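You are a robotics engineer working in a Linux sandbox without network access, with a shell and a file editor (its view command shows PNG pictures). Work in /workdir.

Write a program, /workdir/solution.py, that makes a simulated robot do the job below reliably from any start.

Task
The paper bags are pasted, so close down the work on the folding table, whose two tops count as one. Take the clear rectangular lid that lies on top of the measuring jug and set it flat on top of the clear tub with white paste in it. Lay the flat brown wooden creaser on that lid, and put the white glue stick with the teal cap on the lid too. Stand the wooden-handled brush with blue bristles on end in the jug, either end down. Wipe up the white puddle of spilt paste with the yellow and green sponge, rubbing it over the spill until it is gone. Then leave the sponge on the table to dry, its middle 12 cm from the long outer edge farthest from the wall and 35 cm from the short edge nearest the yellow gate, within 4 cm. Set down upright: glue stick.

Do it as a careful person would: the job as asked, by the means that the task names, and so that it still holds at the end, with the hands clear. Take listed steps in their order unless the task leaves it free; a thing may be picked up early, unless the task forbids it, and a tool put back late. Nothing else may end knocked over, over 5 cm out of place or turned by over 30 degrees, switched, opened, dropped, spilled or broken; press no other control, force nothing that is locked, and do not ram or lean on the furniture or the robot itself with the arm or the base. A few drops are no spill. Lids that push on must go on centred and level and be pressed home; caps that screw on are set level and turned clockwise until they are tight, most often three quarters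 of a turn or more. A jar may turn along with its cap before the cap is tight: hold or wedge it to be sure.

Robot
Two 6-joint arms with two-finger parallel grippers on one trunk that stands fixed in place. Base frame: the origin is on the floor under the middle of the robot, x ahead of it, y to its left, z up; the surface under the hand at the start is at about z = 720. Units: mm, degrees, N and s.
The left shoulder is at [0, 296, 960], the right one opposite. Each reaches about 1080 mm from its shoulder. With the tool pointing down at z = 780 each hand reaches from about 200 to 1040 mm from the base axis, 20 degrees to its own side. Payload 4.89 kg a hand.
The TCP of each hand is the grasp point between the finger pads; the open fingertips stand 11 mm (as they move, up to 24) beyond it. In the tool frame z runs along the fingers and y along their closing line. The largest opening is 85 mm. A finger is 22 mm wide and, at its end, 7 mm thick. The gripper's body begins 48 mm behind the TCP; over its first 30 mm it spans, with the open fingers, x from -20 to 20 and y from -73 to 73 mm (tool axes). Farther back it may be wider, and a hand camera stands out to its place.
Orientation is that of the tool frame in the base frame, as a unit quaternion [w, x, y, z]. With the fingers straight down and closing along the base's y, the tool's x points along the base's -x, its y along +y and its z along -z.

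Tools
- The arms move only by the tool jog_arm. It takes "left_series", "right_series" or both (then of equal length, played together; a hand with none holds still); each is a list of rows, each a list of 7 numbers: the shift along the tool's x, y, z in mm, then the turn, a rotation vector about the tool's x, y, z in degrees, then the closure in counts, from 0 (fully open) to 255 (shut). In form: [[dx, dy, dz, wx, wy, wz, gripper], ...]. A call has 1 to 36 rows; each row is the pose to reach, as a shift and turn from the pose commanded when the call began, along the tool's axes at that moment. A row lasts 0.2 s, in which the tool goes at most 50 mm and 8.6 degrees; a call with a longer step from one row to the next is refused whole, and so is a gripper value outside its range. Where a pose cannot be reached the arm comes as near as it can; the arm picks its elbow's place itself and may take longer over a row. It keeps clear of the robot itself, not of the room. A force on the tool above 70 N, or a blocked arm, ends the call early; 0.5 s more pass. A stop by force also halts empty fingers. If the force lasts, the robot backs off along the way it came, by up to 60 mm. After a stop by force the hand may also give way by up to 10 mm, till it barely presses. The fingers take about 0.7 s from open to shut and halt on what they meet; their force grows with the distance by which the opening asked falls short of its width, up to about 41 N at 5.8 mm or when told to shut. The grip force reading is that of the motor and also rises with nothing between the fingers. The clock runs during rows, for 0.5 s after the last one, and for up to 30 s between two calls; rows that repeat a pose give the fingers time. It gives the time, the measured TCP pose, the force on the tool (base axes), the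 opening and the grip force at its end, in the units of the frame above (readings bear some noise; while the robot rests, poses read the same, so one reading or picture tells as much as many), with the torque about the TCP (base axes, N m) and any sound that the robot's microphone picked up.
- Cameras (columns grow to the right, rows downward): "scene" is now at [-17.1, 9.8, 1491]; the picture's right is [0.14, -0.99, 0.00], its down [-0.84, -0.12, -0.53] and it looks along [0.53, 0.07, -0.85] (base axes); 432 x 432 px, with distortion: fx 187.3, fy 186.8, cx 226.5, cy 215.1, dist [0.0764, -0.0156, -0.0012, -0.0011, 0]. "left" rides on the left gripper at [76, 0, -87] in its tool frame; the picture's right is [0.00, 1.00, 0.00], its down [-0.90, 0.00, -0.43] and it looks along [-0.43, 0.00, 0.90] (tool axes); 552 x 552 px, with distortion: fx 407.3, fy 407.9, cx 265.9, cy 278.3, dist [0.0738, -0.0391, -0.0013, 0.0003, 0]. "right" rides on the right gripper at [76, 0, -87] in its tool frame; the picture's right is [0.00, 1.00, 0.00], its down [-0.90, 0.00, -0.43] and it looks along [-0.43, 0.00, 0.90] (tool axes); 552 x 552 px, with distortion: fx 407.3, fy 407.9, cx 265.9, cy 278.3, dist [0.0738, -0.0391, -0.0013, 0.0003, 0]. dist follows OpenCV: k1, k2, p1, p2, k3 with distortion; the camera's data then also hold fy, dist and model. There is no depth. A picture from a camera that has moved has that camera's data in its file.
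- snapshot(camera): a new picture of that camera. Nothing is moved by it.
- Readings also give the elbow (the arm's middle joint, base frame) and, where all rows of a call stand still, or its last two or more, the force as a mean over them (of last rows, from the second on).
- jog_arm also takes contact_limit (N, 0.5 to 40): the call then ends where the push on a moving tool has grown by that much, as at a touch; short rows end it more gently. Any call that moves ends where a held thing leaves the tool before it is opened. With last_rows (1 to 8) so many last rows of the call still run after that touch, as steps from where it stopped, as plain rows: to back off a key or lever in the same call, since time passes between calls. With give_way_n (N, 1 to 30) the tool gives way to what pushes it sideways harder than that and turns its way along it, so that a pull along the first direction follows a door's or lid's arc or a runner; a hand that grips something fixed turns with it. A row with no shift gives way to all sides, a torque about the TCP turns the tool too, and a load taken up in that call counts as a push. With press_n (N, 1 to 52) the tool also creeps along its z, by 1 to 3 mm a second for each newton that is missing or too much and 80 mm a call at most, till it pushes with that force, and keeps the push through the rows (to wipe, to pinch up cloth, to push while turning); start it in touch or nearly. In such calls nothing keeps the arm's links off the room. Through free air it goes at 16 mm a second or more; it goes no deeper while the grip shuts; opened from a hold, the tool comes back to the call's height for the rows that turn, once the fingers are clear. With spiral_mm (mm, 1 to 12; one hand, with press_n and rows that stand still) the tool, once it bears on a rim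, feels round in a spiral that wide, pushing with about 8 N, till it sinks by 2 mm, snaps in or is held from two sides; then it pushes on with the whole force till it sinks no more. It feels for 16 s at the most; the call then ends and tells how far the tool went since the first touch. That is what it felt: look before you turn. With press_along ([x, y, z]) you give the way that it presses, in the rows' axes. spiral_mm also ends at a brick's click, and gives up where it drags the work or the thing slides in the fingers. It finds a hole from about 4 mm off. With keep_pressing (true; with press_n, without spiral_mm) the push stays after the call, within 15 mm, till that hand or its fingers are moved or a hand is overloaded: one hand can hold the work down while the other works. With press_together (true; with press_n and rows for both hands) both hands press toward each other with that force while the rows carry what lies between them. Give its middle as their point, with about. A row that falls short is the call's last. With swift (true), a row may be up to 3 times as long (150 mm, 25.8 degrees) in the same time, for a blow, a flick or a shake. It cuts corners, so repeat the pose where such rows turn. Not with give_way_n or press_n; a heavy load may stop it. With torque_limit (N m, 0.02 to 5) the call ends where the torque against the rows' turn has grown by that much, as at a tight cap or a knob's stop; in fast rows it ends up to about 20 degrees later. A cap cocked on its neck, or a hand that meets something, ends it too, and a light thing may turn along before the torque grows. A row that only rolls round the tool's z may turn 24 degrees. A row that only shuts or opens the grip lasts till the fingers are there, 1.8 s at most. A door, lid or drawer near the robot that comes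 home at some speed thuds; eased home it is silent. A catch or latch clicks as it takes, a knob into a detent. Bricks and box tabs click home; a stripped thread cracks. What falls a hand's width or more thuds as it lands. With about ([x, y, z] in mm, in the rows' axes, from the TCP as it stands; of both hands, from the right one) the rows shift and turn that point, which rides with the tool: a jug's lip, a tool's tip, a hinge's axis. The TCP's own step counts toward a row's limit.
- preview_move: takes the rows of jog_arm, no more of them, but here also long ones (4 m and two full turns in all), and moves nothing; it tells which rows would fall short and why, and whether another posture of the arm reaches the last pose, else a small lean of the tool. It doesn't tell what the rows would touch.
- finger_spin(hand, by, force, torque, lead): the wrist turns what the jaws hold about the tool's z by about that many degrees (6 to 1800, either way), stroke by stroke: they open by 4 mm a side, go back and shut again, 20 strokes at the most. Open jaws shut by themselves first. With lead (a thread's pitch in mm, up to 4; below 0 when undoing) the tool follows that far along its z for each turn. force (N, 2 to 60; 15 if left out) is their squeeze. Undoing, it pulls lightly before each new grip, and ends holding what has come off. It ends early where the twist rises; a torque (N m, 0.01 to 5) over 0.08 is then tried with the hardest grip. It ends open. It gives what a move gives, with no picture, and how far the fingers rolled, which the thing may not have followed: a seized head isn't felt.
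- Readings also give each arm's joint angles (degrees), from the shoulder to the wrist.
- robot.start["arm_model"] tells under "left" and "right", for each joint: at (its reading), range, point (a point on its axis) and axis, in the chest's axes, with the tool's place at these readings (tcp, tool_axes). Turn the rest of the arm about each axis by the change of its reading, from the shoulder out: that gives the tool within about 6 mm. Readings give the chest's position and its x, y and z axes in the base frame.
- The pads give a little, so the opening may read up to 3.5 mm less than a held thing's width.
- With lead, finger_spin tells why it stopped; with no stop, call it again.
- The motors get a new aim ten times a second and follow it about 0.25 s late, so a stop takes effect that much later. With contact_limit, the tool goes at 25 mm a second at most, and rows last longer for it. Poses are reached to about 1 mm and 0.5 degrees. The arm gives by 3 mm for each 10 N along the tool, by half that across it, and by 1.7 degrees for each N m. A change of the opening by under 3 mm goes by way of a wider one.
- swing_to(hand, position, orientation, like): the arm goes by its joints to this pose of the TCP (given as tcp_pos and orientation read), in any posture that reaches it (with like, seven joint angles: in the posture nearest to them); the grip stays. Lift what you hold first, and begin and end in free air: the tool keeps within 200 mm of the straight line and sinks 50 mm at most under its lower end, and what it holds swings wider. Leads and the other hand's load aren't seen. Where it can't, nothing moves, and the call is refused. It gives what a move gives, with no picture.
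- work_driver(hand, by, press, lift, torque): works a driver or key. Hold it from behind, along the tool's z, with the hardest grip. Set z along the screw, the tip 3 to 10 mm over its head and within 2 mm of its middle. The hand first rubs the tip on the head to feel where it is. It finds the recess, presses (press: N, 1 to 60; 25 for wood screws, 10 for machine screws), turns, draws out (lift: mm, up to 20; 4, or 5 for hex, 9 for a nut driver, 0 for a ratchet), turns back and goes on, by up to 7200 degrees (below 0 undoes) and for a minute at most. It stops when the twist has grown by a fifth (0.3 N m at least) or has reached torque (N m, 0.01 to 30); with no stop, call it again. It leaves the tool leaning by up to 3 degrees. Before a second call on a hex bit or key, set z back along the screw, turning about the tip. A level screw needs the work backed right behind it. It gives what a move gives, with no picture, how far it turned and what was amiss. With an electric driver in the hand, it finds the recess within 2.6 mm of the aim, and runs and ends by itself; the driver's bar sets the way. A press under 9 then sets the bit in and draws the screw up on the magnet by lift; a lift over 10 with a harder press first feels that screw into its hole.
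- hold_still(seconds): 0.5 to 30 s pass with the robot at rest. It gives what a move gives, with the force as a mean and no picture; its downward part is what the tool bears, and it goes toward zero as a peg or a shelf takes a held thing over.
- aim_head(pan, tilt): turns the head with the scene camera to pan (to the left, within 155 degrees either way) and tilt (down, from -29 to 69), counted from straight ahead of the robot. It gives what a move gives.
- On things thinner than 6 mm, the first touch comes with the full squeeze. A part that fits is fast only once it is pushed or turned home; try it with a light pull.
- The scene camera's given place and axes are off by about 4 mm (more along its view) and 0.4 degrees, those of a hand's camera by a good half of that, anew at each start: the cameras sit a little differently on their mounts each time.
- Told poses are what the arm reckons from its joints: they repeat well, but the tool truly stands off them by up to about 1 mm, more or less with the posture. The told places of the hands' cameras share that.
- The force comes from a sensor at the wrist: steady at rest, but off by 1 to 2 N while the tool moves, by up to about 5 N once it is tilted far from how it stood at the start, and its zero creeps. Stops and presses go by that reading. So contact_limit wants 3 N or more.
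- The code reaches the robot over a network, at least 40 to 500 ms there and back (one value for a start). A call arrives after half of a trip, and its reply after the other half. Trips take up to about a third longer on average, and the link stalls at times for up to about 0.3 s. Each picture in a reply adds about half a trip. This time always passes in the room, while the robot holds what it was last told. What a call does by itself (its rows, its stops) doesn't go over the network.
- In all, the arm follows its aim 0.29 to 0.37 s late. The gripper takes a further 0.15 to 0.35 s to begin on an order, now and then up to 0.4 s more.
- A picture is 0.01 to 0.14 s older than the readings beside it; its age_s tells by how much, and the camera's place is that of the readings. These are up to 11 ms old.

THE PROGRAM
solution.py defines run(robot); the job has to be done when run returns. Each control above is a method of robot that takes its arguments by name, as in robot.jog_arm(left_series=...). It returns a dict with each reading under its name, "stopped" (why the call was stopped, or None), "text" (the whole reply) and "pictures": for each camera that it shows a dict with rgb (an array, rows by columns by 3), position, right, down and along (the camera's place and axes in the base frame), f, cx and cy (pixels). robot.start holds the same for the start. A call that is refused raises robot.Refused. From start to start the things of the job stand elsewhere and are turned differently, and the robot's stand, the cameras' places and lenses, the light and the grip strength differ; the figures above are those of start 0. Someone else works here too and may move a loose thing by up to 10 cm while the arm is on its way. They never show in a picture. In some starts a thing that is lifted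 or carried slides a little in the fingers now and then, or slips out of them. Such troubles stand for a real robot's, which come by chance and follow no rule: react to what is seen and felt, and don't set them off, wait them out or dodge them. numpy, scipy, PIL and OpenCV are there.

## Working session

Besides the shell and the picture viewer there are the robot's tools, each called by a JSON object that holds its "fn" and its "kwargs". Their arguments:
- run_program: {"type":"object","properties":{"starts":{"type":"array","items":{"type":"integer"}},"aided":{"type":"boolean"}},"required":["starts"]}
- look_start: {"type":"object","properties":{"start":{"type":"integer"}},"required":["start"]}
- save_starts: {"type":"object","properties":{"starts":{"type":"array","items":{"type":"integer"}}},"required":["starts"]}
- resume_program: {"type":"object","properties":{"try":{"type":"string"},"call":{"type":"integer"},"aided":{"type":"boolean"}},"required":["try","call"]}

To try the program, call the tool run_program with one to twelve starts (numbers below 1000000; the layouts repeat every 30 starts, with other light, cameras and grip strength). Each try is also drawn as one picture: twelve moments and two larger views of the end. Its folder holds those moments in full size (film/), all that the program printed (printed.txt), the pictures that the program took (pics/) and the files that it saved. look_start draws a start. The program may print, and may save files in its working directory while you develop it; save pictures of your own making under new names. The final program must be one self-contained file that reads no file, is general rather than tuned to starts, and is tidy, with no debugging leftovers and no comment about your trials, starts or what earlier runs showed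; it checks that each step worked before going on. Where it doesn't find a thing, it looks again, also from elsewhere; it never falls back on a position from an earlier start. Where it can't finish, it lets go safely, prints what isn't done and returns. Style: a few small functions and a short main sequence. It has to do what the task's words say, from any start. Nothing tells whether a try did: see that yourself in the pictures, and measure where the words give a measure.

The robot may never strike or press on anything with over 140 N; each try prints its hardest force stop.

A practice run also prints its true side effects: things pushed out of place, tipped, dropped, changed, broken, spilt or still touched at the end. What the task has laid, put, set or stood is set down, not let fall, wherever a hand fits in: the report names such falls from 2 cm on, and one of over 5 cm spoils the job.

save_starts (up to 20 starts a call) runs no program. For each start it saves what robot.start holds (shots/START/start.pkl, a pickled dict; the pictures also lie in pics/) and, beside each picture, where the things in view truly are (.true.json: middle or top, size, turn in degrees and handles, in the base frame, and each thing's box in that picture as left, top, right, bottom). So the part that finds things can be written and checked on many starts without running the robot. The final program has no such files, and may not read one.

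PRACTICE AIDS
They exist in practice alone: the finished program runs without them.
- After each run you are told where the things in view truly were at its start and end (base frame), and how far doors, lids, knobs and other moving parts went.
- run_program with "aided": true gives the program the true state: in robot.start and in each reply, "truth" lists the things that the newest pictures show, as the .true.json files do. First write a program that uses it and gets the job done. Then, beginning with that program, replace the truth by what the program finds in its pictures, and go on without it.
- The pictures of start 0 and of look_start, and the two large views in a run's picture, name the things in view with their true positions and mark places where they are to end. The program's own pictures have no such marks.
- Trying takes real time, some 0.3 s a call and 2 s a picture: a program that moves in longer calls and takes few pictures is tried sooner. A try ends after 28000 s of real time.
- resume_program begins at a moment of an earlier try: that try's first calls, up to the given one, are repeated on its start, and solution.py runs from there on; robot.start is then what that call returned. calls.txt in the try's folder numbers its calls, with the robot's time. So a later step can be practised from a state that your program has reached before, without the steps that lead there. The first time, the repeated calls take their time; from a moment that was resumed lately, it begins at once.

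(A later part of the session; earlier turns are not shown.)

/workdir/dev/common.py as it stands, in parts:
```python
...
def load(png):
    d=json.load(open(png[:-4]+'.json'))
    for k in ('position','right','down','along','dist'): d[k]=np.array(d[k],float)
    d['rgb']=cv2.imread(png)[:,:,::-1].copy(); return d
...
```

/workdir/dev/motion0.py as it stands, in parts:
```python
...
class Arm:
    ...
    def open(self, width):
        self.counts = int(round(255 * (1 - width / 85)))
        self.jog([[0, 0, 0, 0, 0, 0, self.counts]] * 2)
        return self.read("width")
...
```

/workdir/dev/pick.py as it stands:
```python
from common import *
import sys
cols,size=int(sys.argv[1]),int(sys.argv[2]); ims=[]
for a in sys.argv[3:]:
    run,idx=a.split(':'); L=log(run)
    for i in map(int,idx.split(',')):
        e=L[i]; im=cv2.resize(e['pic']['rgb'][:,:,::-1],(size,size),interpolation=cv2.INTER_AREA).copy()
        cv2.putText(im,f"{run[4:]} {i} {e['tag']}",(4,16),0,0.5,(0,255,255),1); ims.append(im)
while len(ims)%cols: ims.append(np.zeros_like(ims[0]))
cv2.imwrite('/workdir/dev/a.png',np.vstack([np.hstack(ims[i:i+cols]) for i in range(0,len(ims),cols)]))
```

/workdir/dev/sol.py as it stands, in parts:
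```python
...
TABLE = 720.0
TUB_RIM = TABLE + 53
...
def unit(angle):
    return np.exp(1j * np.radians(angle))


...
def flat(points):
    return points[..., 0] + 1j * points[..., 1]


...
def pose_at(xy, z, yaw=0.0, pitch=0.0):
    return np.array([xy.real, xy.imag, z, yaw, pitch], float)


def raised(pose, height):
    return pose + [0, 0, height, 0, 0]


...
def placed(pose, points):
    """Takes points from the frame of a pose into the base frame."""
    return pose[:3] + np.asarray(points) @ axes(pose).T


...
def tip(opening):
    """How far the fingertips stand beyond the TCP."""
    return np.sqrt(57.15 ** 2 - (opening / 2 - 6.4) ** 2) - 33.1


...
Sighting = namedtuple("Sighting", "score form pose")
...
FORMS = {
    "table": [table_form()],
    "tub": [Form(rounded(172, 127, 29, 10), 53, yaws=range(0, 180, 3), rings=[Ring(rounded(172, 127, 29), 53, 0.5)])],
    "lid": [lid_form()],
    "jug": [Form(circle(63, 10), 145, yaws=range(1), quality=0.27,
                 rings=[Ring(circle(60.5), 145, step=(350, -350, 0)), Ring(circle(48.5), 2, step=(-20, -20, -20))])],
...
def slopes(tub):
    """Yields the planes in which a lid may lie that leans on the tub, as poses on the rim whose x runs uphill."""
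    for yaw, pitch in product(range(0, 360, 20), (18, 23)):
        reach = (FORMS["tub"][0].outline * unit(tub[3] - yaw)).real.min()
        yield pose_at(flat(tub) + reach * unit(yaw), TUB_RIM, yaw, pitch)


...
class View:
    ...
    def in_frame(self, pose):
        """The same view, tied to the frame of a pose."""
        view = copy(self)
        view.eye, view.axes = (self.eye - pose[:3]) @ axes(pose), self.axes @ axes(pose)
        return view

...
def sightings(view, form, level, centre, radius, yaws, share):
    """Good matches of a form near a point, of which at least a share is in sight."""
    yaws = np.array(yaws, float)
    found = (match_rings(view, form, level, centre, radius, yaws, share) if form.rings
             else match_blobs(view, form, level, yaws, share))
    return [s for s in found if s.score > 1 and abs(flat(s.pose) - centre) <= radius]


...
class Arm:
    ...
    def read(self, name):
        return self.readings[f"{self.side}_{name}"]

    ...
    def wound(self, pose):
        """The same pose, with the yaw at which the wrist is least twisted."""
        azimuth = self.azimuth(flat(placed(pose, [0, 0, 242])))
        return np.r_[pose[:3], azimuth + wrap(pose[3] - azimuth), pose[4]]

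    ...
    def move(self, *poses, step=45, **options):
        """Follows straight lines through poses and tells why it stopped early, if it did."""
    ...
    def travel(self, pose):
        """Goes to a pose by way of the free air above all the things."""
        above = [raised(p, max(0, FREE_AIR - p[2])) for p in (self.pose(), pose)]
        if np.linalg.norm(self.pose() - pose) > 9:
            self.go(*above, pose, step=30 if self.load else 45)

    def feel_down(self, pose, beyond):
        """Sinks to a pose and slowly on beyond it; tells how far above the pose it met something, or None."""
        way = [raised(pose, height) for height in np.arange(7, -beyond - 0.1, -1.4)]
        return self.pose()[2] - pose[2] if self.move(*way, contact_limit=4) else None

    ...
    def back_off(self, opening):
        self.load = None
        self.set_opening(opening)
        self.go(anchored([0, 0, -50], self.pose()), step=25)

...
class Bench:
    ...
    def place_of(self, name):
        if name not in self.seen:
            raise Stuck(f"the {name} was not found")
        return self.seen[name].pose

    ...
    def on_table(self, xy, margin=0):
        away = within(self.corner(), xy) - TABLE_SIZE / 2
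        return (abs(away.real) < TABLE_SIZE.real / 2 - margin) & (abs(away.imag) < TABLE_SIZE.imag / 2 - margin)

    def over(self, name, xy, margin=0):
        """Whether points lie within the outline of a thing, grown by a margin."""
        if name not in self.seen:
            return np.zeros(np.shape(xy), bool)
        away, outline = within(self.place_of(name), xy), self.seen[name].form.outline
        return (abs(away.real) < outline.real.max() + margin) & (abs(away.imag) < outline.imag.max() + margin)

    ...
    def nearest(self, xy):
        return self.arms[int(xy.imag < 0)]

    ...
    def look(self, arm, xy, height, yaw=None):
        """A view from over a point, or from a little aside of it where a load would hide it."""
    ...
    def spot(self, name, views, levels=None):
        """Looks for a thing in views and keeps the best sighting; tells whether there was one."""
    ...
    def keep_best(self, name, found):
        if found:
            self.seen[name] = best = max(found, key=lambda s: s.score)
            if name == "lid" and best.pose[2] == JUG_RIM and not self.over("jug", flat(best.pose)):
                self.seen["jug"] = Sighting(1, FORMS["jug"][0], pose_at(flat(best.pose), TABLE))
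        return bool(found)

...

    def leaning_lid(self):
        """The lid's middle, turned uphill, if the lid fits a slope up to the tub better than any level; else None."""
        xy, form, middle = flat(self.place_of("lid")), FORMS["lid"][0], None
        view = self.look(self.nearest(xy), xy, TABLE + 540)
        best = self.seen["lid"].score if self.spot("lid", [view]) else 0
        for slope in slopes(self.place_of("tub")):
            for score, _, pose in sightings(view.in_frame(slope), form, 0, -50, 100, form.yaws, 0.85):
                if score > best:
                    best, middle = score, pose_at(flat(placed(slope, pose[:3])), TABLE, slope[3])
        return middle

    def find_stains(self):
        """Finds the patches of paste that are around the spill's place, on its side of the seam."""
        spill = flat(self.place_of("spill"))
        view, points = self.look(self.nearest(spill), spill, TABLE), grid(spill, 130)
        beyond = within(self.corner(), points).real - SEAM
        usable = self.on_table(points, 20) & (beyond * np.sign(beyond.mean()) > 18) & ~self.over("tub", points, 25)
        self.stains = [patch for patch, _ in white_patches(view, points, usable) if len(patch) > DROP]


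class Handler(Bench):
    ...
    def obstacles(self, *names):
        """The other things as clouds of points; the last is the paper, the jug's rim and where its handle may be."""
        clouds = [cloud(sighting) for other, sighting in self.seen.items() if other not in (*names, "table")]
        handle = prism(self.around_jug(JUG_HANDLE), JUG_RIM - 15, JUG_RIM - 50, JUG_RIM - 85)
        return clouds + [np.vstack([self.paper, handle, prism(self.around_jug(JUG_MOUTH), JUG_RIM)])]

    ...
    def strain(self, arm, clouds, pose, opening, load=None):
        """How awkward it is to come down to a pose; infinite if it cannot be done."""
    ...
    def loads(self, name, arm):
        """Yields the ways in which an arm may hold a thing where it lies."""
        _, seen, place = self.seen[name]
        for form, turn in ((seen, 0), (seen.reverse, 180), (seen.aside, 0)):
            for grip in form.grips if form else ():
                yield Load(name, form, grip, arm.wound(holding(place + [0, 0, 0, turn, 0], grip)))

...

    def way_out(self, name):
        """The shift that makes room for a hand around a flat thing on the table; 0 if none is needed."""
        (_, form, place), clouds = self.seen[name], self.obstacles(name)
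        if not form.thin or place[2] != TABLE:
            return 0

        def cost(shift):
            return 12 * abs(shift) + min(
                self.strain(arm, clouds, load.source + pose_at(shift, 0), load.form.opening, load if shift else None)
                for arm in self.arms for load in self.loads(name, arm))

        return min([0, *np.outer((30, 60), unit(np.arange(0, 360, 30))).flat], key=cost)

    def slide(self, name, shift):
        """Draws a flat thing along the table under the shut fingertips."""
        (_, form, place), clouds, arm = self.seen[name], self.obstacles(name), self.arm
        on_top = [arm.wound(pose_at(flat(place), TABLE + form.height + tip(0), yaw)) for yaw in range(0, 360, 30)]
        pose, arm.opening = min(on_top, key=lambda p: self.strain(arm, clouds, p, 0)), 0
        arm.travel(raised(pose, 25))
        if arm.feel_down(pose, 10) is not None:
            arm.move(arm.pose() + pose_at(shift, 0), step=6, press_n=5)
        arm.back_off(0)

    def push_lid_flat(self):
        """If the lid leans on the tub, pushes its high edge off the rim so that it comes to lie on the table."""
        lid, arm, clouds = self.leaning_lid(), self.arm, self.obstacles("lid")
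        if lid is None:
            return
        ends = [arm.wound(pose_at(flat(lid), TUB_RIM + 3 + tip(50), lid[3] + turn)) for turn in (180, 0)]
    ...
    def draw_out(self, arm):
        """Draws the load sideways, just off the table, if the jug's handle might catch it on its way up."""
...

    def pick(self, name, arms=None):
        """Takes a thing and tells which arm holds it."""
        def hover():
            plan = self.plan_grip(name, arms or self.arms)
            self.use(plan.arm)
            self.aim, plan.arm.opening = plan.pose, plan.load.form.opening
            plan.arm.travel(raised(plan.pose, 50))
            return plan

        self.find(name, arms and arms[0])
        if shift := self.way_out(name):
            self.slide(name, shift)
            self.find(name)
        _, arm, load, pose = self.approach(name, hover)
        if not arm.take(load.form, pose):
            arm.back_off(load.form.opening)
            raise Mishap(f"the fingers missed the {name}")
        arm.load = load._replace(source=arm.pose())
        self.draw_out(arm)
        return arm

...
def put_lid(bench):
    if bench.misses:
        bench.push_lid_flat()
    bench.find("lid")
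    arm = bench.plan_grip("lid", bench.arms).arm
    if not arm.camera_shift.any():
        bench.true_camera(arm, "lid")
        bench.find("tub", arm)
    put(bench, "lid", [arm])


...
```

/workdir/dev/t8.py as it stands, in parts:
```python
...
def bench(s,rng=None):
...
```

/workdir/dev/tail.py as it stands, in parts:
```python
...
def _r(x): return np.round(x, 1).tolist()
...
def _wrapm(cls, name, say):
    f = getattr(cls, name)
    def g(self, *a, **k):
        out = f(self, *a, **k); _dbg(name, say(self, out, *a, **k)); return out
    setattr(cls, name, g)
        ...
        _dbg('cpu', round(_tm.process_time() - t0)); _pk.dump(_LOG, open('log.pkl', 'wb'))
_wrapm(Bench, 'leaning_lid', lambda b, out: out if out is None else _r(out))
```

```bash
cd /workdir/runs; for s in 13 15 27; do echo "== $s"; sed -n '/slipped/,$p' 028_start$s/debug.txt | cut -c1-175 | grep -v PIC | sed -n 8,48p; done
```

```text
== 13
[39] spot tub form0 score 2.08 [719.5, 8.8, 720.0, 90.1, 0.0]
[39] spot lid NONE
[43]     #19 l 16 rows  -> [420.8, 460.4, 1080.3, 0.0, 0.1] F [0.0, -0.1, 0.3] w 85.2 0.1  
[47]     #20 r 15 rows  -> [701.6, -60.7, 1165.7, 18.6, -6.8] F [-0.6, 0.0, -0.3] w 85.2 0.0  
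[47] spot lid NONE
[47] leaning_lid [648.5, -126.3, 720.0, 80.0, 0.0]
[60]     #22 r 22 rows  -> [669.4, -2.5, 831.6, -99.7, -0.1] F [0.5, 0.2, 0.4] w 50.0 0.1  
[63]     #23 r 7 rows {'contact_limit': 4} -> [670.9, -3.0, 797.4, -100.1, -0.1] F [-0.2, 0.8, 0.6] w 50.0 0.1  
[63] feel_down None
[69]     #24 r 4 rows {'contact_limit': 6} -> [648.3, -126.1, 797.0, -100.1, -0.1] F [-0.2, 1.5, 0.1] w 50.0 0.0  
[70]     #25 r 2 rows  -> [648.2, -126.1, 797.0, -100.1, -0.1] F [-0.4, 0.7, 0.2] w 50.0 0.1  
[72]     #26 r 3 rows  -> [647.9, -126.1, 847.3, -100.1, -0.2] F [0.2, 0.1, -0.5] w 50.0 0.0  
[76]     #27 r 20 rows  -> [695.0, -154.3, 978.0, 11.8, -13.2] F [-1.1, 0.6, -0.1] w 85.2 0.0  
[76] spot lid form0 score 2.07 [644.0, -163.2, 720.0, 82.0, 0.0]
[76] plan_grip lid right cost 918 [708.3, -172.3, 747.6, -98.0, 0.0] gaps [ inf  40.  inf  inf 111.  76.  30.  -3.] w2
[76] spot lid form0 score 2.07 [644.0, -163.1, 720.0, 81.9, 0.0]
[76] plan_grip lid right cost 918 [708.3, -172.3, 747.6, -98.1, 0.0] gaps [ inf  40.  inf  inf 111.  76.  31.  -3.] w2
[85]     #30 r 21 rows  -> [708.9, -172.5, 797.6, -98.3, 0.1] F [-0.1, -0.1, 0.5] w 26.4 0.1  
[85] still_there lid True [(1.85, 3.1), (0.61, 9.7)]
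[89]     #32 r 10 rows {'contact_limit': 4} -> [708.7, -172.7, 746.6, -98.3, -0.3] F [0.4, 0.7, 1.4] w 26.4 0.4 stopped in row 10 (right hand): the force on the tool changed b
[89] feel_down -0.5
[90]     #33 r 2 rows  -> [708.7, -172.7, 746.7, -98.3, -0.3] F [0.5, 0.4, 0.4] w 26.4 0.8  
[92]     #34 r 2 rows  -> [708.7, -172.6, 747.1, -98.3, -0.3] F [-0.4, 0.0, 1.1] w 2.4 19.1  
[94]     #35 r 7 rows  -> [776.9, -114.7, 766.4, -98.3, -0.3] F [0.0, 0.8, -0.3] w 2.4 19.2  
[102]     #36 r 36 rows  -> [683.6, -20.3, 819.8, 45.6, 0.1] F [-0.3, 0.7, -0.7] w 2.4 18.7  
[105]     #37 r 10 rows  -> [655.0, 9.2, 835.1, 89.8, 0.0] F [0.8, 0.2, -0.7] w 2.4 19.2  
[105] still_there tub False [(0.42, 7.4), (0.41, 12.1)]
[109]     #39 r 13 rows  -> [765.7, 44.1, 978.7, 90.3, -13.1] F [-0.3, 0.7, 0.3] w 2.4 19.5  
[109] spot tub NONE
[112]     #41 r 13 rows  -> [718.8, -89.9, 1171.4, 23.4, -1.1] F [0.3, 0.5, -0.6] w 2.4 18.9  
[112] spot tub form0 score 2.07 [745.9, 70.8, 720.0, 81.2, 0.0]
[116]     #43 r 10 rows  -> [784.0, -11.1, 990.6, 26.4, -1.0] F [-0.1, 0.2, -0.4] w 2.4 20.0  
[116] spot tub form0 score 2.11 [746.0, 72.3, 720.0, 81.1, 0.0]
[123]     #45 r 28 rows  -> [681.9, 82.3, 836.4, 81.0, 0.0] F [0.3, -0.5, -0.4] w 2.4 19.0  
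[123] still_there tub True [(1.79, 3.1)]
[127]     #47 r 15 rows {'contact_limit': 4} -> [681.5, 82.1, 800.3, 81.1, -0.1] F [0.3, 0.1, 1.2] w 2.4 19.8 stopped in row 10 (right hand): the force on the tool changed by 
[127] feel_down -0.3
[128]     #48 r 2 rows  -> [681.5, 82.1, 800.4, 81.1, -0.1] F [0.5, 0.3, -0.3] w 26.0 0.1  
[130]     #49 r 3 rows  -> [681.5, 82.4, 849.9, 81.1, -0.1] F [-0.1, 1.0, -0.3] w 26.0 0.0  
[134]     #50 r 19 rows  -> [422.1, -461.6, 1078.6, 0.2, 0.0] F [0.8, 0.5, 0.0] w 85.2 0.1  
[138]     #51 l 15 rows  -> [771.2, 63.9, 983.9, -16.8, -7.0] F [-0.3, 0.3, 0.5] w 85.2 0.1  
== 15
[41] spot tub form0 score 2.13 [748.9, 93.0, 720.0, 104.8, 0.0]
[41] spot lid NONE
[46]     #19 l 15 rows  -> [419.4, 459.4, 1078.7, 0.0, 0.1] F [-0.1, -0.1, -0.4] w 85.0 0.0  
[49]     #20 r 15 rows  -> [707.9, -47.4, 1171.8, 19.5, -1.2] F [-0.5, 0.1, -0.2] w 85.0 0.1  
[49] spot lid form0 score 1.75 [702.7, -84.4, 720.0, 150.6, 0.0]
[49] leaning_lid None
[60]     #22 r 8 rows  -> [755.6, -68.5, 978.1, 17.1, -12.8] F [-0.1, 1.2, -0.3] w 85.0 0.1  
[60] spot lid form0 score 1.82 [703.4, -84.0, 720.0, 150.5, 0.0]
[60] plan_grip lid left cost 1187 [774.6, -49.5, 747.6, -29.5, 0.0] gaps [ inf  10.  inf  inf 162.  95.  49.  14.] w2
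[65]     #24 r 15 rows  -> [418.3, -458.4, 1081.3, -0.2, -0.1] F [0.1, 0.3, -0.2] w 85.0 0.2  
[69]     #25 l 17 rows  -> [702.0, -82.3, 991.9, -28.6, -0.7] F [-0.6, 0.1, -0.5] w 85.0 0.1  
[69] spot lid form0 score 1.83 [705.6, -85.1, 720.0, 150.6, 0.0]
[69] plan_grip lid left cost 1105 [776.7, -50.6, 747.6, -29.4, 0.0] gaps [inf 12. inf inf inf 97. 49. 14.] w2
[75]     #27 l 8 rows  -> [776.5, -50.4, 797.5, -29.2, -0.2] F [-0.3, 0.0, -0.1] w 25.9 0.0  
[75] still_there lid True [(1.59, 1.9)]
[79]     #29 l 10 rows {'contact_limit': 4} -> [776.9, -50.4, 746.6, -29.7, -0.2] F [-0.1, 0.2, 1.1] w 25.9 0.4 stopped in row 10 (left hand): the force on the tool changed by
[79] feel_down -0.5
[80]     #30 l 2 rows  -> [776.8, -50.4, 746.6, -29.7, -0.1] F [0.0, 0.0, 0.4] w 25.9 0.0  
[82]     #31 l 2 rows  -> [776.8, -50.4, 747.0, -29.5, -0.1] F [0.2, 0.6, 1.2] w 2.4 21.2  
[84]     #32 l 5 rows  -> [807.1, 1.6, 766.7, -29.7, -0.1] F [-0.2, -0.3, -0.4] w 2.4 21.3  
[92]     #33 l 36 rows  -> [697.9, 98.4, 819.8, 81.0, 0.3] F [0.1, 0.1, -0.1] w 2.4 20.9  
[94]     #34 l 8 rows  -> [674.7, 120.0, 835.8, 104.5, 0.0] F [0.2, 0.0, -0.5] w 2.4 21.3  
[94] still_there tub False [(0.87, 7.6), (0.83, 6.7)]
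[97]     #36 l 9 rows  -> [647.5, 122.9, 978.5, 105.0, -13.1] F [-0.4, 0.3, -0.7] w 2.4 21.3  
[97] spot tub form0 score 1.82 [772.5, 140.6, 720.0, 110.7, 0.0]
[100]     #38 l 5 rows  -> [671.3, 170.5, 978.4, 105.0, -13.1] F [-0.2, 0.3, -0.3] w 2.4 21.5  
[100] spot tub form0 score 1.86 [772.6, 140.9, 720.0, 110.5, 0.0]
[107]     #40 l 30 rows  -> [696.8, 160.2, 835.1, 110.3, 0.0] F [-0.2, 0.3, -0.4] w 2.4 20.7  
[107] still_there tub False [(1.84, 2.2)]
[110]     #42 l 9 rows  -> [669.3, 160.9, 979.1, 110.5, -13.0] F [-0.2, 0.0, -0.6] w 2.4 21.4  
[110] spot tub form0 score 1.85 [773.0, 141.0, 720.0, 110.5, 0.0]
[117]     #44 l 30 rows  -> [696.6, 160.3, 835.0, 110.6, 0.1] F [0.2, -0.1, 0.0] w 2.4 21.3  
[121]     #45 l 15 rows {'contact_limit': 4} -> [696.5, 159.9, 800.4, 110.6, -0.1] F [0.1, 0.0, 0.4] w 2.4 21.3 stopped in row 10 (left hand): the force on the tool changed by
[121] feel_down -0.2
[122]     #46 l 2 rows  -> [696.4, 160.0, 800.4, 110.6, -0.1] F [-0.1, 0.4, -0.4] w 25.9 0.0  
[124]     #47 l 4 rows  -> [696.5, 159.9, 849.9, 110.6, -0.1] F [0.1, 0.8, -0.3] w 25.9 0.1  
[129]     #48 l 22 rows  -> [799.3, 135.7, 984.3, -11.5, -7.1] F [-0.2, -0.2, 0.3] w 85.0 0.0  
[129] spot tub form0 score 1.88 [771.3, 141.4, 720.0, 110.7, 0.0]
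[129] spot lid form0 score 1.57 [773.8, 141.5, 773.0, 110.2, 0.0]
[129] PRINT done True
== 27
[39] spot lid NONE
[43]     #18 r 9 rows  -> [642.2, -90.3, 1163.9, 17.7, -7.1] F [-0.4, -0.4, -0.5] w 85.3 0.0  
[43] spot lid NONE
[43] leaning_lid [648.6, -114.2, 720.0, 80.0, 0.0]
[56]     #20 r 22 rows  -> [670.0, 9.2, 831.9, -99.8, 0.2] F [-0.4, -0.2, -0.1] w 50.0 0.0  
[59]     #21 r 7 rows {'contact_limit': 4} -> [670.5, 9.0, 796.9, -99.8, 0.0] F [-0.3, 0.0, 0.6] w 50.0 0.1  
[59] feel_down None
[66]     #22 r 4 rows {'contact_limit': 6} -> [647.8, -114.5, 796.8, -99.8, -0.3] F [-0.8, -0.2, -0.5] w 50.0 0.0  
[67]     #23 r 2 rows  -> [647.7, -114.4, 796.8, -99.8, -0.3] F [-0.6, 0.4, -0.2] w 50.0 0.0  
[69]     #24 r 3 rows  -> [648.0, -114.3, 846.4, -100.3, -0.0] F [-1.0, -0.2, 0.4] w 50.0 0.0  
[74]     #25 r 21 rows  -> [695.7, -142.3, 978.0, 12.7, -13.0] F [-0.6, -1.0, 0.4] w 85.3 0.0  
[74] spot lid form0 score 1.83 [667.3, -157.9, 720.0, 82.6, 0.0]
[74] plan_grip lid right cost 672 [731.7, -166.3, 747.6, 82.6, 0.0] gaps [ inf  53.  inf  inf 154. 152.  51.  24.] w2
[77]     #27 r 4 rows  -> [720.0, -147.1, 977.9, 11.5, -12.9] F [-1.0, -1.3, 0.7] w 85.3 0.3  
[77] spot lid form0 score 1.82 [667.3, -158.2, 720.0, 82.4, 0.0]
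[77] plan_grip lid right cost 672 [731.7, -166.8, 747.6, 82.4, 0.0] gaps [ inf  53.  inf  inf 154. 152.  51.  24.] w2
[85]     #29 r 16 rows  -> [731.3, -166.6, 797.9, 82.8, -0.0] F [-0.4, -0.1, -0.5] w 26.3 0.1  
[85] still_there lid True [(1.67, 6.4), (0.47, 5.8)]
[90]     #31 r 10 rows {'contact_limit': 4} -> [732.3, -167.1, 749.2, 82.3, -0.0] F [0.2, 0.2, 0.5] w 26.3 0.1 stopped in row 10 (right hand): the force on the tool changed by
[90] feel_down 2.1
[92]     #32 r 2 rows  -> [732.4, -167.2, 747.2, 82.3, -0.0] F [-0.5, 0.0, 0.2] w 26.3 0.1  
[93]     #33 r 2 rows  -> [732.3, -167.2, 747.3, 82.3, -0.0] F [-0.6, 0.0, 0.6] w 0.0 24.0  
[95]     #34 r 2 rows  -> [732.4, -167.2, 747.3, 82.3, -0.0] F [-1.3, 0.4, 0.5] w 25.9 0.0  
[97]     #35 r 4 rows  -> [732.2, -167.4, 797.8, 82.3, 0.2] F [0.2, 0.5, -0.3] w 25.9 0.1  
[97] PRINT Trying again: the fingers missed the lid
[101]     #36 r 14 rows  -> [714.0, 32.9, 983.5, 24.9, -7.1] F [-0.9, -0.8, 0.3] w 85.3 0.0  
[101] spot tub form0 score 2.14 [688.5, 38.5, 720.0, 82.3, 0.0]
[101] spot lid NONE
[105]     #38 r 9 rows  -> [675.5, -156.7, 1165.3, 11.6, -7.2] F [-1.2, -0.8, 0.2] w 85.3 0.1  
[105] spot lid form0 score 1.66 [648.9, -159.4, 720.0, 94.3, 0.0]
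[105] leaning_lid None
[114]     #40 r 8 rows  -> [702.6, -147.9, 977.8, 12.1, -12.7] F [-0.6, -1.3, 0.7] w 85.3 0.1  
[114] spot lid form0 score 1.78 [647.7, -160.1, 720.0, 94.3, 0.0]
[114] plan_grip lid right cost 702 [712.5, -155.2, 747.6, 94.3, 0.0] gaps [ inf  58.  inf  inf 124. 116.  41.  15.] w2
[114] spot lid form0 score 1.77 [647.8, -160.0, 720.0, 94.3, 0.0]
[114] plan_grip lid right cost 702 [712.6, -155.2, 747.6, 94.3, 0.0] gaps [ inf  58.  inf  inf 124. 116.  41.  15.] w2
[124]     #43 r 18 rows  -> [712.1, -155.9, 797.5, 94.1, 0.0] F [-0.4, -0.4, 0.5] w 25.9 0.2  
[124] still_there lid True [(1.62, 5.7), (0.66, 7.5)]
[129]     #45 r 10 rows {'contact_limit': 4} -> [712.9, -154.8, 747.1, 94.1, 0.0] F [-0.6, -0.3, 1.1] w 25.9 0.1 stopped in row 8 (right hand): the force on the tool changed b
[129] feel_down 0.0
[131]     #46 r 2 rows  -> [712.7, -154.8, 747.3, 94.1, -0.0] F [-0.4, -0.4, 1.1] w 25.9 0.1  
```

```bash
cd /workdir/runs; for s in 29; do echo "== $s"; sed -n '/slipped/,$p' 028_start$s/debug.txt | cut -c1-175 | sed -n 8,100p; done
```

```text
== 29
[31]   PIC 4 #17 find/close_up/look
[31] spot tub form0 score 2.08 [657.0, 68.2, 720.0, 66.7, 0.0]
[31] spot lid NONE
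[34]     #18 r 8 rows  -> [649.8, -47.5, 1163.4, 21.1, -7.0] F [-0.2, -0.1, 0.0] w 85.3 0.1  
[34]   PIC 5 #19 g/leaning_lid/look
[34] spot lid form0 score 1.14 [648.1, -88.3, 720.0, 47.6, 0.0]
[34] leaning_lid [643.7, -91.8, 720.0, 80.0, 0.0]
[49]     #20 r 23 rows  -> [665.7, 32.5, 832.2, -100.0, -0.1] F [0.1, 0.4, 0.6] w 50.5 0.0  
[52]     #21 r 7 rows {'contact_limit': 4} -> [665.2, 31.4, 796.9, -100.0, -0.1] F [-0.4, 0.3, 1.1] w 50.5 0.2  
[52] feel_down None
[58]     #22 r 4 rows {'contact_limit': 6} -> [643.8, -92.0, 797.3, -100.0, -0.2] F [-0.2, 0.6, 0.7] w 50.5 0.1  
[59]     #23 r 2 rows  -> [643.8, -91.9, 797.2, -100.0, -0.2] F [-0.3, 0.4, 0.5] w 50.5 0.0  
[60]     #24 r 4 rows  -> [644.1, -91.7, 847.3, -99.8, 0.0] F [-0.5, 0.3, -0.3] w 50.5 0.1  
[65]     #25 r 21 rows  -> [688.4, -118.6, 978.4, 14.2, -13.1] F [-0.2, 0.0, 0.5] w 85.3 0.0  
[65]   PIC 6 #26 find/close_up/look
[65] spot lid form0 score 1.96 [638.1, -123.1, 720.0, 50.2, 0.0]
[65] plan_grip lid right cost 767 [588.2, -81.5, 747.6, 50.2, 0.0] gaps [ inf  46.  inf  inf  65. 100.  36.  10.] w2
[68]     #27 r 4 rows  -> [691.3, -108.1, 978.2, 15.6, -13.0] F [0.1, -0.1, -0.4] w 85.3 0.0  
[68]   PIC 7 #28 find/close_up/look
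[68] spot lid form0 score 2.01 [637.7, -123.2, 720.0, 50.3, 0.0]
[68] plan_grip lid right cost 769 [587.7, -81.7, 747.6, 50.3, 0.0] gaps [inf 47. inf inf 65. 99. 36. 10.] w2
[74]     #29 r 11 rows  -> [587.8, -81.9, 797.3, 50.2, -0.0] F [0.4, -0.1, 0.9] w 26.5 0.0  
[74]   PIC 8 #30 put/pick/approach
[74] still_there lid True [(1.68, 2.4)]
[78]     #31 r 10 rows {'contact_limit': 4} -> [588.4, -81.6, 746.9, 50.2, -0.0] F [-0.3, -0.1, 0.9] w 26.5 0.1 stopped in row 9 (right hand): the force on the tool changed by
[78] feel_down -0.2
[79]     #32 r 2 rows  -> [588.4, -81.7, 746.9, 50.2, -0.0] F [-0.4, 0.1, 0.9] w 26.5 0.1  
[81]     #33 r 2 rows  -> [588.3, -81.6, 747.4, 50.2, -0.0] F [0.1, 0.0, 0.3] w 2.4 29.4  
[83]     #34 r 8 rows  -> [708.4, -81.1, 767.0, 50.2, -0.1] F [-0.9, -0.3, 0.2] w 2.4 29.2  
[85]     #35 r 36 rows  -> [707.7, -81.2, 891.1, 49.9, 0.1] F [-1.3, -0.1, 0.9] w 0.0 24.8 stopped in row 9 (right hand): the held thing left the tool; the commanded pose is n
[85] PRINT Trying again: the lid slipped out of the fingers
[87]     #36 r 2 rows  -> [707.7, -81.2, 891.2, 50.0, 0.2] F [-0.8, 0.2, 0.6] w 25.9 0.2  
[89]     #37 r 4 rows  -> [707.7, -81.1, 941.8, 50.0, 0.2] F [-0.3, 0.1, 0.2] w 25.9 0.0  
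[91]     #38 r 9 rows  -> [783.6, -117.6, 983.3, 13.2, -7.3] F [0.0, 0.0, 0.7] w 85.3 0.1  
[91]   PIC 9 #39 ensure/let_go/look
[91] PRINT f 0.5 lost at [757.4, -123.0, 863.5, 49.9, 0.1] truth [{'name': 'tub lid', 'centre': [776.0, -142.0, 731.0], 'size': [183.0, 133.0, 7.0], 'yaw': 51.0, 'tilt': 4, 'f
[94]     #40 r 8 rows  -> [681.5, 82.3, 984.7, 28.9, -6.9] F [0.1, -0.8, 0.0] w 85.3 0.0  
[94]   PIC 10 #41 find/close_up/look
[94] spot tub form0 score 2.11 [664.5, 74.8, 720.0, 73.4, 0.0]
[94] spot lid NONE
[97]     #42 r 10 rows  -> [719.6, -133.1, 1170.8, 13.0, -1.1] F [0.9, -0.2, 0.0] w 85.3 0.1  
[97]   PIC 11 #43 g/leaning_lid/look
[97] spot lid form0 score 1.37 [780.8, -140.3, 720.0, 50.3, 0.0]
[97] leaning_lid None
[109]     #44 r 8 rows  -> [807.4, -134.8, 984.2, 11.3, -6.8] F [-0.2, -0.5, 0.6] w 85.3 0.1  
[109]   PIC 12 #45 find/close_up/look
[109] spot lid form0 score 1.62 [780.3, -140.8, 720.0, 50.2, 0.0]
[109] plan_grip lid right cost 732 [730.4, -99.2, 747.6, -129.8, 0.0] gaps [ inf  23.  inf  inf 149.  inf  90.  53.] w2
[109]   PIC 13 #46 find/close_up/look
[109] spot lid form0 score 1.62 [780.3, -140.8, 720.0, 50.2, 0.0]
[109] plan_grip lid right cost 732 [730.4, -99.2, 747.6, -129.8, 0.0] gaps [ inf  23.  inf  inf 149.  inf  90.  53.] w2
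[118]     #47 r 25 rows  -> [729.8, -99.7, 797.6, -129.8, 0.3] F [0.1, 0.3, 1.0] w 25.9 0.0  
[118]   PIC 14 #48 put/pick/approach
[118] still_there lid True [(1.81, 6.4), (0.95, 4.9)]
[122]     #49 r 10 rows {'contact_limit': 4} -> [730.8, -99.1, 749.1, -129.8, 0.0] F [0.1, 0.0, 1.3] w 25.9 0.1 stopped in row 8 (right hand): the force on the tool changed by
[122] feel_down 2.0
[124]     #50 r 2 rows  -> [730.7, -99.2, 749.2, -129.8, -0.4] F [0.2, -0.4, 0.3] w 25.9 0.1  
[125]     #51 r 2 rows  -> [730.4, -98.9, 750.4, -129.8, -0.4] F [-1.0, 0.2, 2.6] w 0.0 24.6  
[127]     #52 r 2 rows  -> [730.6, -99.0, 749.4, -129.8, -0.4] F [-0.6, 0.0, 0.8] w 25.9 0.0  
[128]     #53 r 4 rows  -> [730.1, -98.9, 799.5, -129.8, -0.4] F [-0.1, 0.0, 0.3] w 25.9 0.1  
[128] PRINT Trying again: the fingers missed the lid
[135]     #54 r 28 rows  -> [688.2, 88.3, 984.0, 29.5, -6.9] F [-0.3, -0.6, -0.1] w 85.3 0.1  
[135]   PIC 15 #55 find/close_up/look
[135] spot tub form0 score 2.10 [664.5, 74.9, 720.0, 73.4, 0.0]
[135] spot lid NONE
[138]     #56 r 10 rows  -> [741.0, -148.1, 1172.2, 11.4, -1.2] F [0.0, -0.2, -0.1] w 85.3 0.1  
[138]   PIC 16 #57 g/leaning_lid/look
[138] spot lid form0 score 1.36 [782.0, -142.5, 720.0, 49.5, 0.0]
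[138] leaning_lid None
[151]     #58 r 8 rows  -> [808.3, -137.2, 984.0, 11.1, -6.9] F [-0.2, -0.5, 0.4] w 85.3 0.0  
[151]   PIC 17 #59 find/close_up/look
[151] spot lid form0 score 1.63 [781.9, -143.3, 720.0, 49.5, 0.0]
[151] plan_grip lid right cost 898 [761.7, -66.8, 747.6, 49.5, 0.0] gaps [inf 23. inf inf inf inf 80. 42.] w2
[151]   PIC 18 #60 find/close_up/look
[151] spot lid form0 score 1.60 [781.8, -143.3, 720.0, 49.4, 0.0]
[151] plan_grip lid right cost 897 [761.7, -66.9, 747.6, 49.4, 0.0] gaps [inf 23. inf inf inf inf 80. 43.] w2
[158]     #61 r 12 rows  -> [761.9, -66.2, 798.2, 48.9, -0.1] F [0.3, 0.0, 0.9] w 25.7 0.0  
[158]   PIC 19 #62 put/pick/approach
[158] still_there lid True [(1.34, 5.7)]
[162]     #63 r 10 rows {'contact_limit': 4} -> [762.2, -66.1, 749.1, 49.3, 0.3] F [-1.1, -0.5, 1.8] w 25.7 0.1 stopped in row 8 (right hand): the force on the tool changed by
[162] feel_down 2.0
[164]     #64 r 2 rows  -> [762.2, -66.1, 749.1, 49.3, 0.3] F [-1.2, -0.5, 1.3] w 25.7 0.0  
[166]     #65 r 2 rows  -> [762.1, -65.8, 750.4, 49.8, 0.3] F [-0.8, 0.0, 3.5] w 0.0 25.1  
[167]     #66 r 2 rows  -> [762.3, -66.0, 749.6, 49.8, 0.3] F [0.1, -0.4, 0.6] w 25.9 0.1  
[168]     #67 r 4 rows  -> [761.5, -66.1, 799.3, 49.8, 0.3] F [-0.1, 0.0, 0.0] w 25.9 0.0  
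[168] PRINT Trying again: the fingers missed the lid
[171]     #68 r 10 rows  -> [688.4, 88.1, 984.2, 29.3, -7.1] F [0.0, 0.2, 0.8] w 85.3 0.1  
[171]   PIC 20 #69 find/close_up/look
[171] spot tub form0 score 2.11 [664.6, 74.7, 720.0, 73.4, 0.0]
[171] spot lid NONE
[171] PRINT Not done: lid on the tub (it did not work in several tries)
[171] PRINT done False
```

```bash
cd /workdir/dev; grep -l "slipped" ../runs/*_start29/printed.txt ../runs/*_start59/printed.txt; python pick.py 3 500 028_start29:7,9,12,14,17,19
```

```text
../runs/023_start29/printed.txt
../runs/028_start29/printed.txt
```

View /workdir/dev/a.png

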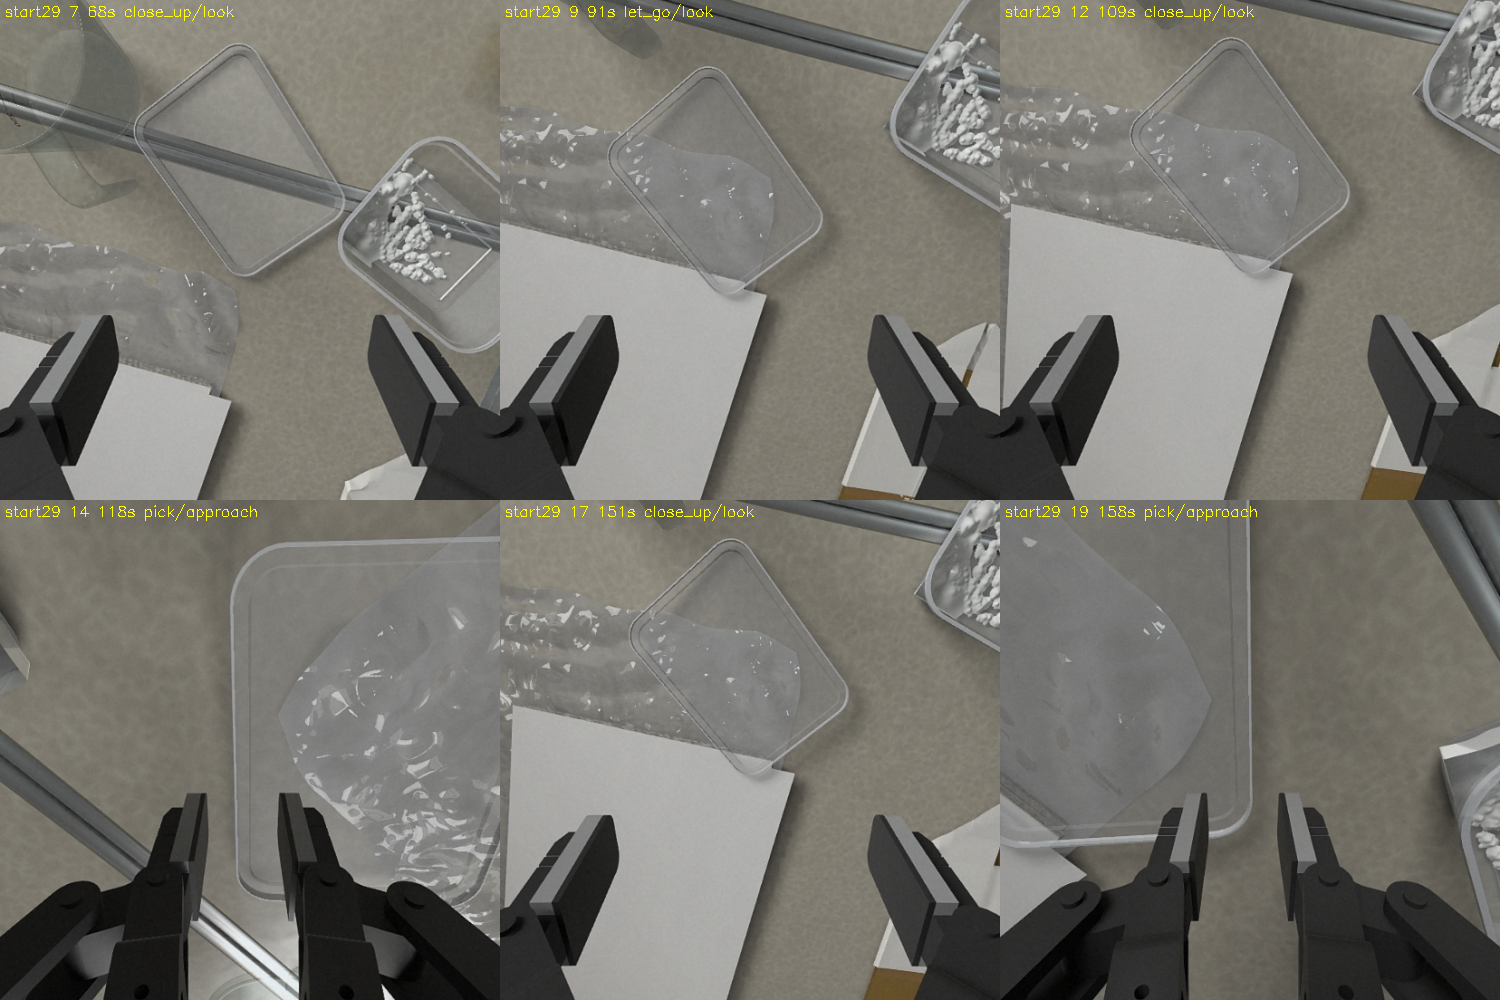

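```bash
cd /workdir/dev; cp sol.py sol_v9b.py
python - <<'E'
s=open('sol.py').read()
def rep(a,b):
    global s
    assert s.count(a)==1,a
    s=s.replace(a,b)
def cut(a,b,new=''):
    global s
    i=s.index(a); j=s.index(b,i); s=s[:i]+new+s[j:]
cut('    def way_out(self, name):','    def pick(self, name, arms=None):','''    def way_out(self, name):
        """The shift that brings a flat thing onto bare table with room for a hand; 0 if none is needed."""
        (_, form, place), clouds = self.seen[name], self.obstacles(name)
        if not form.thin or place[2] >= TUB_RIM:
            return 0
        others = np.unique(flat(np.vstack(clouds)))

        def cost(shift):
            midway, in_the_end = (self.over(name, others - part, 5).sum() for part in (shift / 2, shift))
            room = min(self.strain(arm, clouds, load.source + pose_at(shift, 0), load.form.opening)
                       for arm in self.arms for load in self.loads(name, arm))
            return 12 * abs(shift) + 40 * (midway + in_the_end) + 2000 * bool(in_the_end) + room

        shifts = np.outer(range(30, 180, 30), unit(np.arange(0, 360, 30))).ravel()
        return min([0, *shifts[self.on_table(flat(place) + shifts, 70)]], key=cost)

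    def slide(self, name, shift):
        """Draws a flat thing along the table under the shut fingertips."""
        (_, form, place), clouds, arm = self.seen[name], self.obstacles(name), self.arm
        on_top = [arm.wound(pose_at(flat(place), place[2] + form.height + tip(0), yaw)) for yaw in range(0, 360, 30)]
        pose, arm.opening = min(on_top, key=lambda p: self.strain(arm, clouds, p, 0)), 0
        arm.travel(raised(pose, 25))
        if arm.feel_down(raised(pose, 8), 25) is not None:
            arm.move(arm.pose() + pose_at(shift, 0), step=6, press_n=5)
        arm.back_off(0)
        self.seen[name] = Sighting(1, form, pose_at(flat(place) + shift, TABLE, place[3]))

''')
rep('''        self.draw_out(arm)
''','')
cut('    def leaning_lid(self):','    def find_stains(self):','''    def lid_leans(self):
        """Looks where the lid was last; tells whether it fits a slope up to the tub better than any level."""
        xy, form, found = flat(self.place_of("lid")), FORMS["lid"][0], []
        view = self.look(self.nearest(xy), xy, TABLE + 540)
        level = self.seen["lid"].score if self.spot("lid", [view]) else 0
        for slope in slopes(self.place_of("tub")):
            for score, _, pose in sightings(view.in_frame(slope), form, 0, -50, 100, form.yaws, 0.85):
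                found.append(Sighting(score, form, np.r_[placed(slope, pose[:3]), slope[3] + pose[3], 0]))
        return self.keep_best("lid", [s for s in found if s.score > level and s.pose[2] < TUB_RIM])

''')
rep('''    if bench.misses:
        bench.push_lid_flat()
''','''    if bench.misses and bench.lid_leans():
        bench.slide("lid", bench.way_out("lid"))
''')
open('sol.py','w').write(s)
t=open('tail.py').read()
t=t.replace("_wrapm(Bench, 'leaning_lid', lambda b, out: out if out is None else _r(out))","_wrapm(Bench, 'lid_leans', lambda b, out: f'{out} {b.seen[\"lid\"].score:.2f} {_r(b.place_of(\"lid\"))}')\n_wrapm(Handler, 'way_out', lambda b, out, n: f'{n} {np.round(out)}')")
open('tail.py','w').write(t)
E
tail -3 tail.py; awk 'length>120' sol.py; time python t8.py | grep -n "SLIDE\|STUCK\|ASIDE" | cut -c1-330
```

```text
        _dbg('cpu', round(_tm.process_time() - t0)); _pk.dump(_LOG, open('log.pkl', 'wb'))
_wrapm(Bench, 'lid_leans', lambda b, out: f'{out} {b.seen["lid"].score:.2f} {_r(b.place_of("lid"))}')
_wrapm(Handler, 'way_out', lambda b, out, n: f'{n} {np.round(out)}')
3:2 lid r c1047 y8>88 p0 w2 g9/7>11 s99>50       | SLIDE creaser 30j                            | cre l c1392 y-15>-32 p0 w67 g17/99>10 s99>99 | glu l c1263 y0>-17 p0 w25 g82/52>54 s99>99 d85 | bru r c1073 y86>0 p-30 w17 g17/99>22 s33>99  | spo l c102 y30>-30 p0 w48 g34/99>52 s99>99 strokes 96 6.4s
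13:12 lid r c1060 y88>122 p0 w2 g10/7>11 s99>99    | cre l c1317 y18>2 p0 w67 g49/96>3 s99>99     | glu l c1181 y-8>-28 p0 w25 g41/30>54 s99>62 d85 | SLIDE brush (-15+26j)                        | bru r c998 y-104>-0 p-30 w17 g68/49>22 s90>99 | spo l c79 y35>-30 p0 w48 g91/99>89 s99>99 strokes 96 7.6s
real	3m6.348s
user	3m2.921s
sys	0m0.649s
```

```bash
cd /workdir/dev; grep -h "^\[[0-9]*\] f " ../runs/027_start*/printed.txt | cut -c1-30; ls -d ../runs/027_start*; python mkdrop.py "{24:0.62,17:0.6,13:0.6,7:0.45,19:0.7,15:0.5,12:0.42,27:0.45,29:0.5,6:0.6}" 5
```

```text
[29] f 0.65 lost at [697.5, -1
[40] f 0.7 lost at [741.3, 34.
[31] f 0.75 lost at [701.6, -4
[35] f 0.6 lost at [690.3, -11
[30] f 0.65 lost at [624.7, -8
[34] f 0.7 lost at [647.9, -46
[38] f 0.6 lost at [650.6, -84
[31] f 0.68 lost at [640.2, -1
[30] f 0.55 lost at [710.4, -1
[30] f 0.62 lost at [708.4, -6
[40] f 0.72 lost at [671.4, 96
[28] f 0.5 lost at [691.9, -20
../runs/027_start11
../runs/027_start12
../runs/027_start13
../runs/027_start17
../runs/027_start18
../runs/027_start19
../runs/027_start20
../runs/027_start22
../runs/027_start23
../runs/027_start24
../runs/027_start25
../runs/027_start6
```

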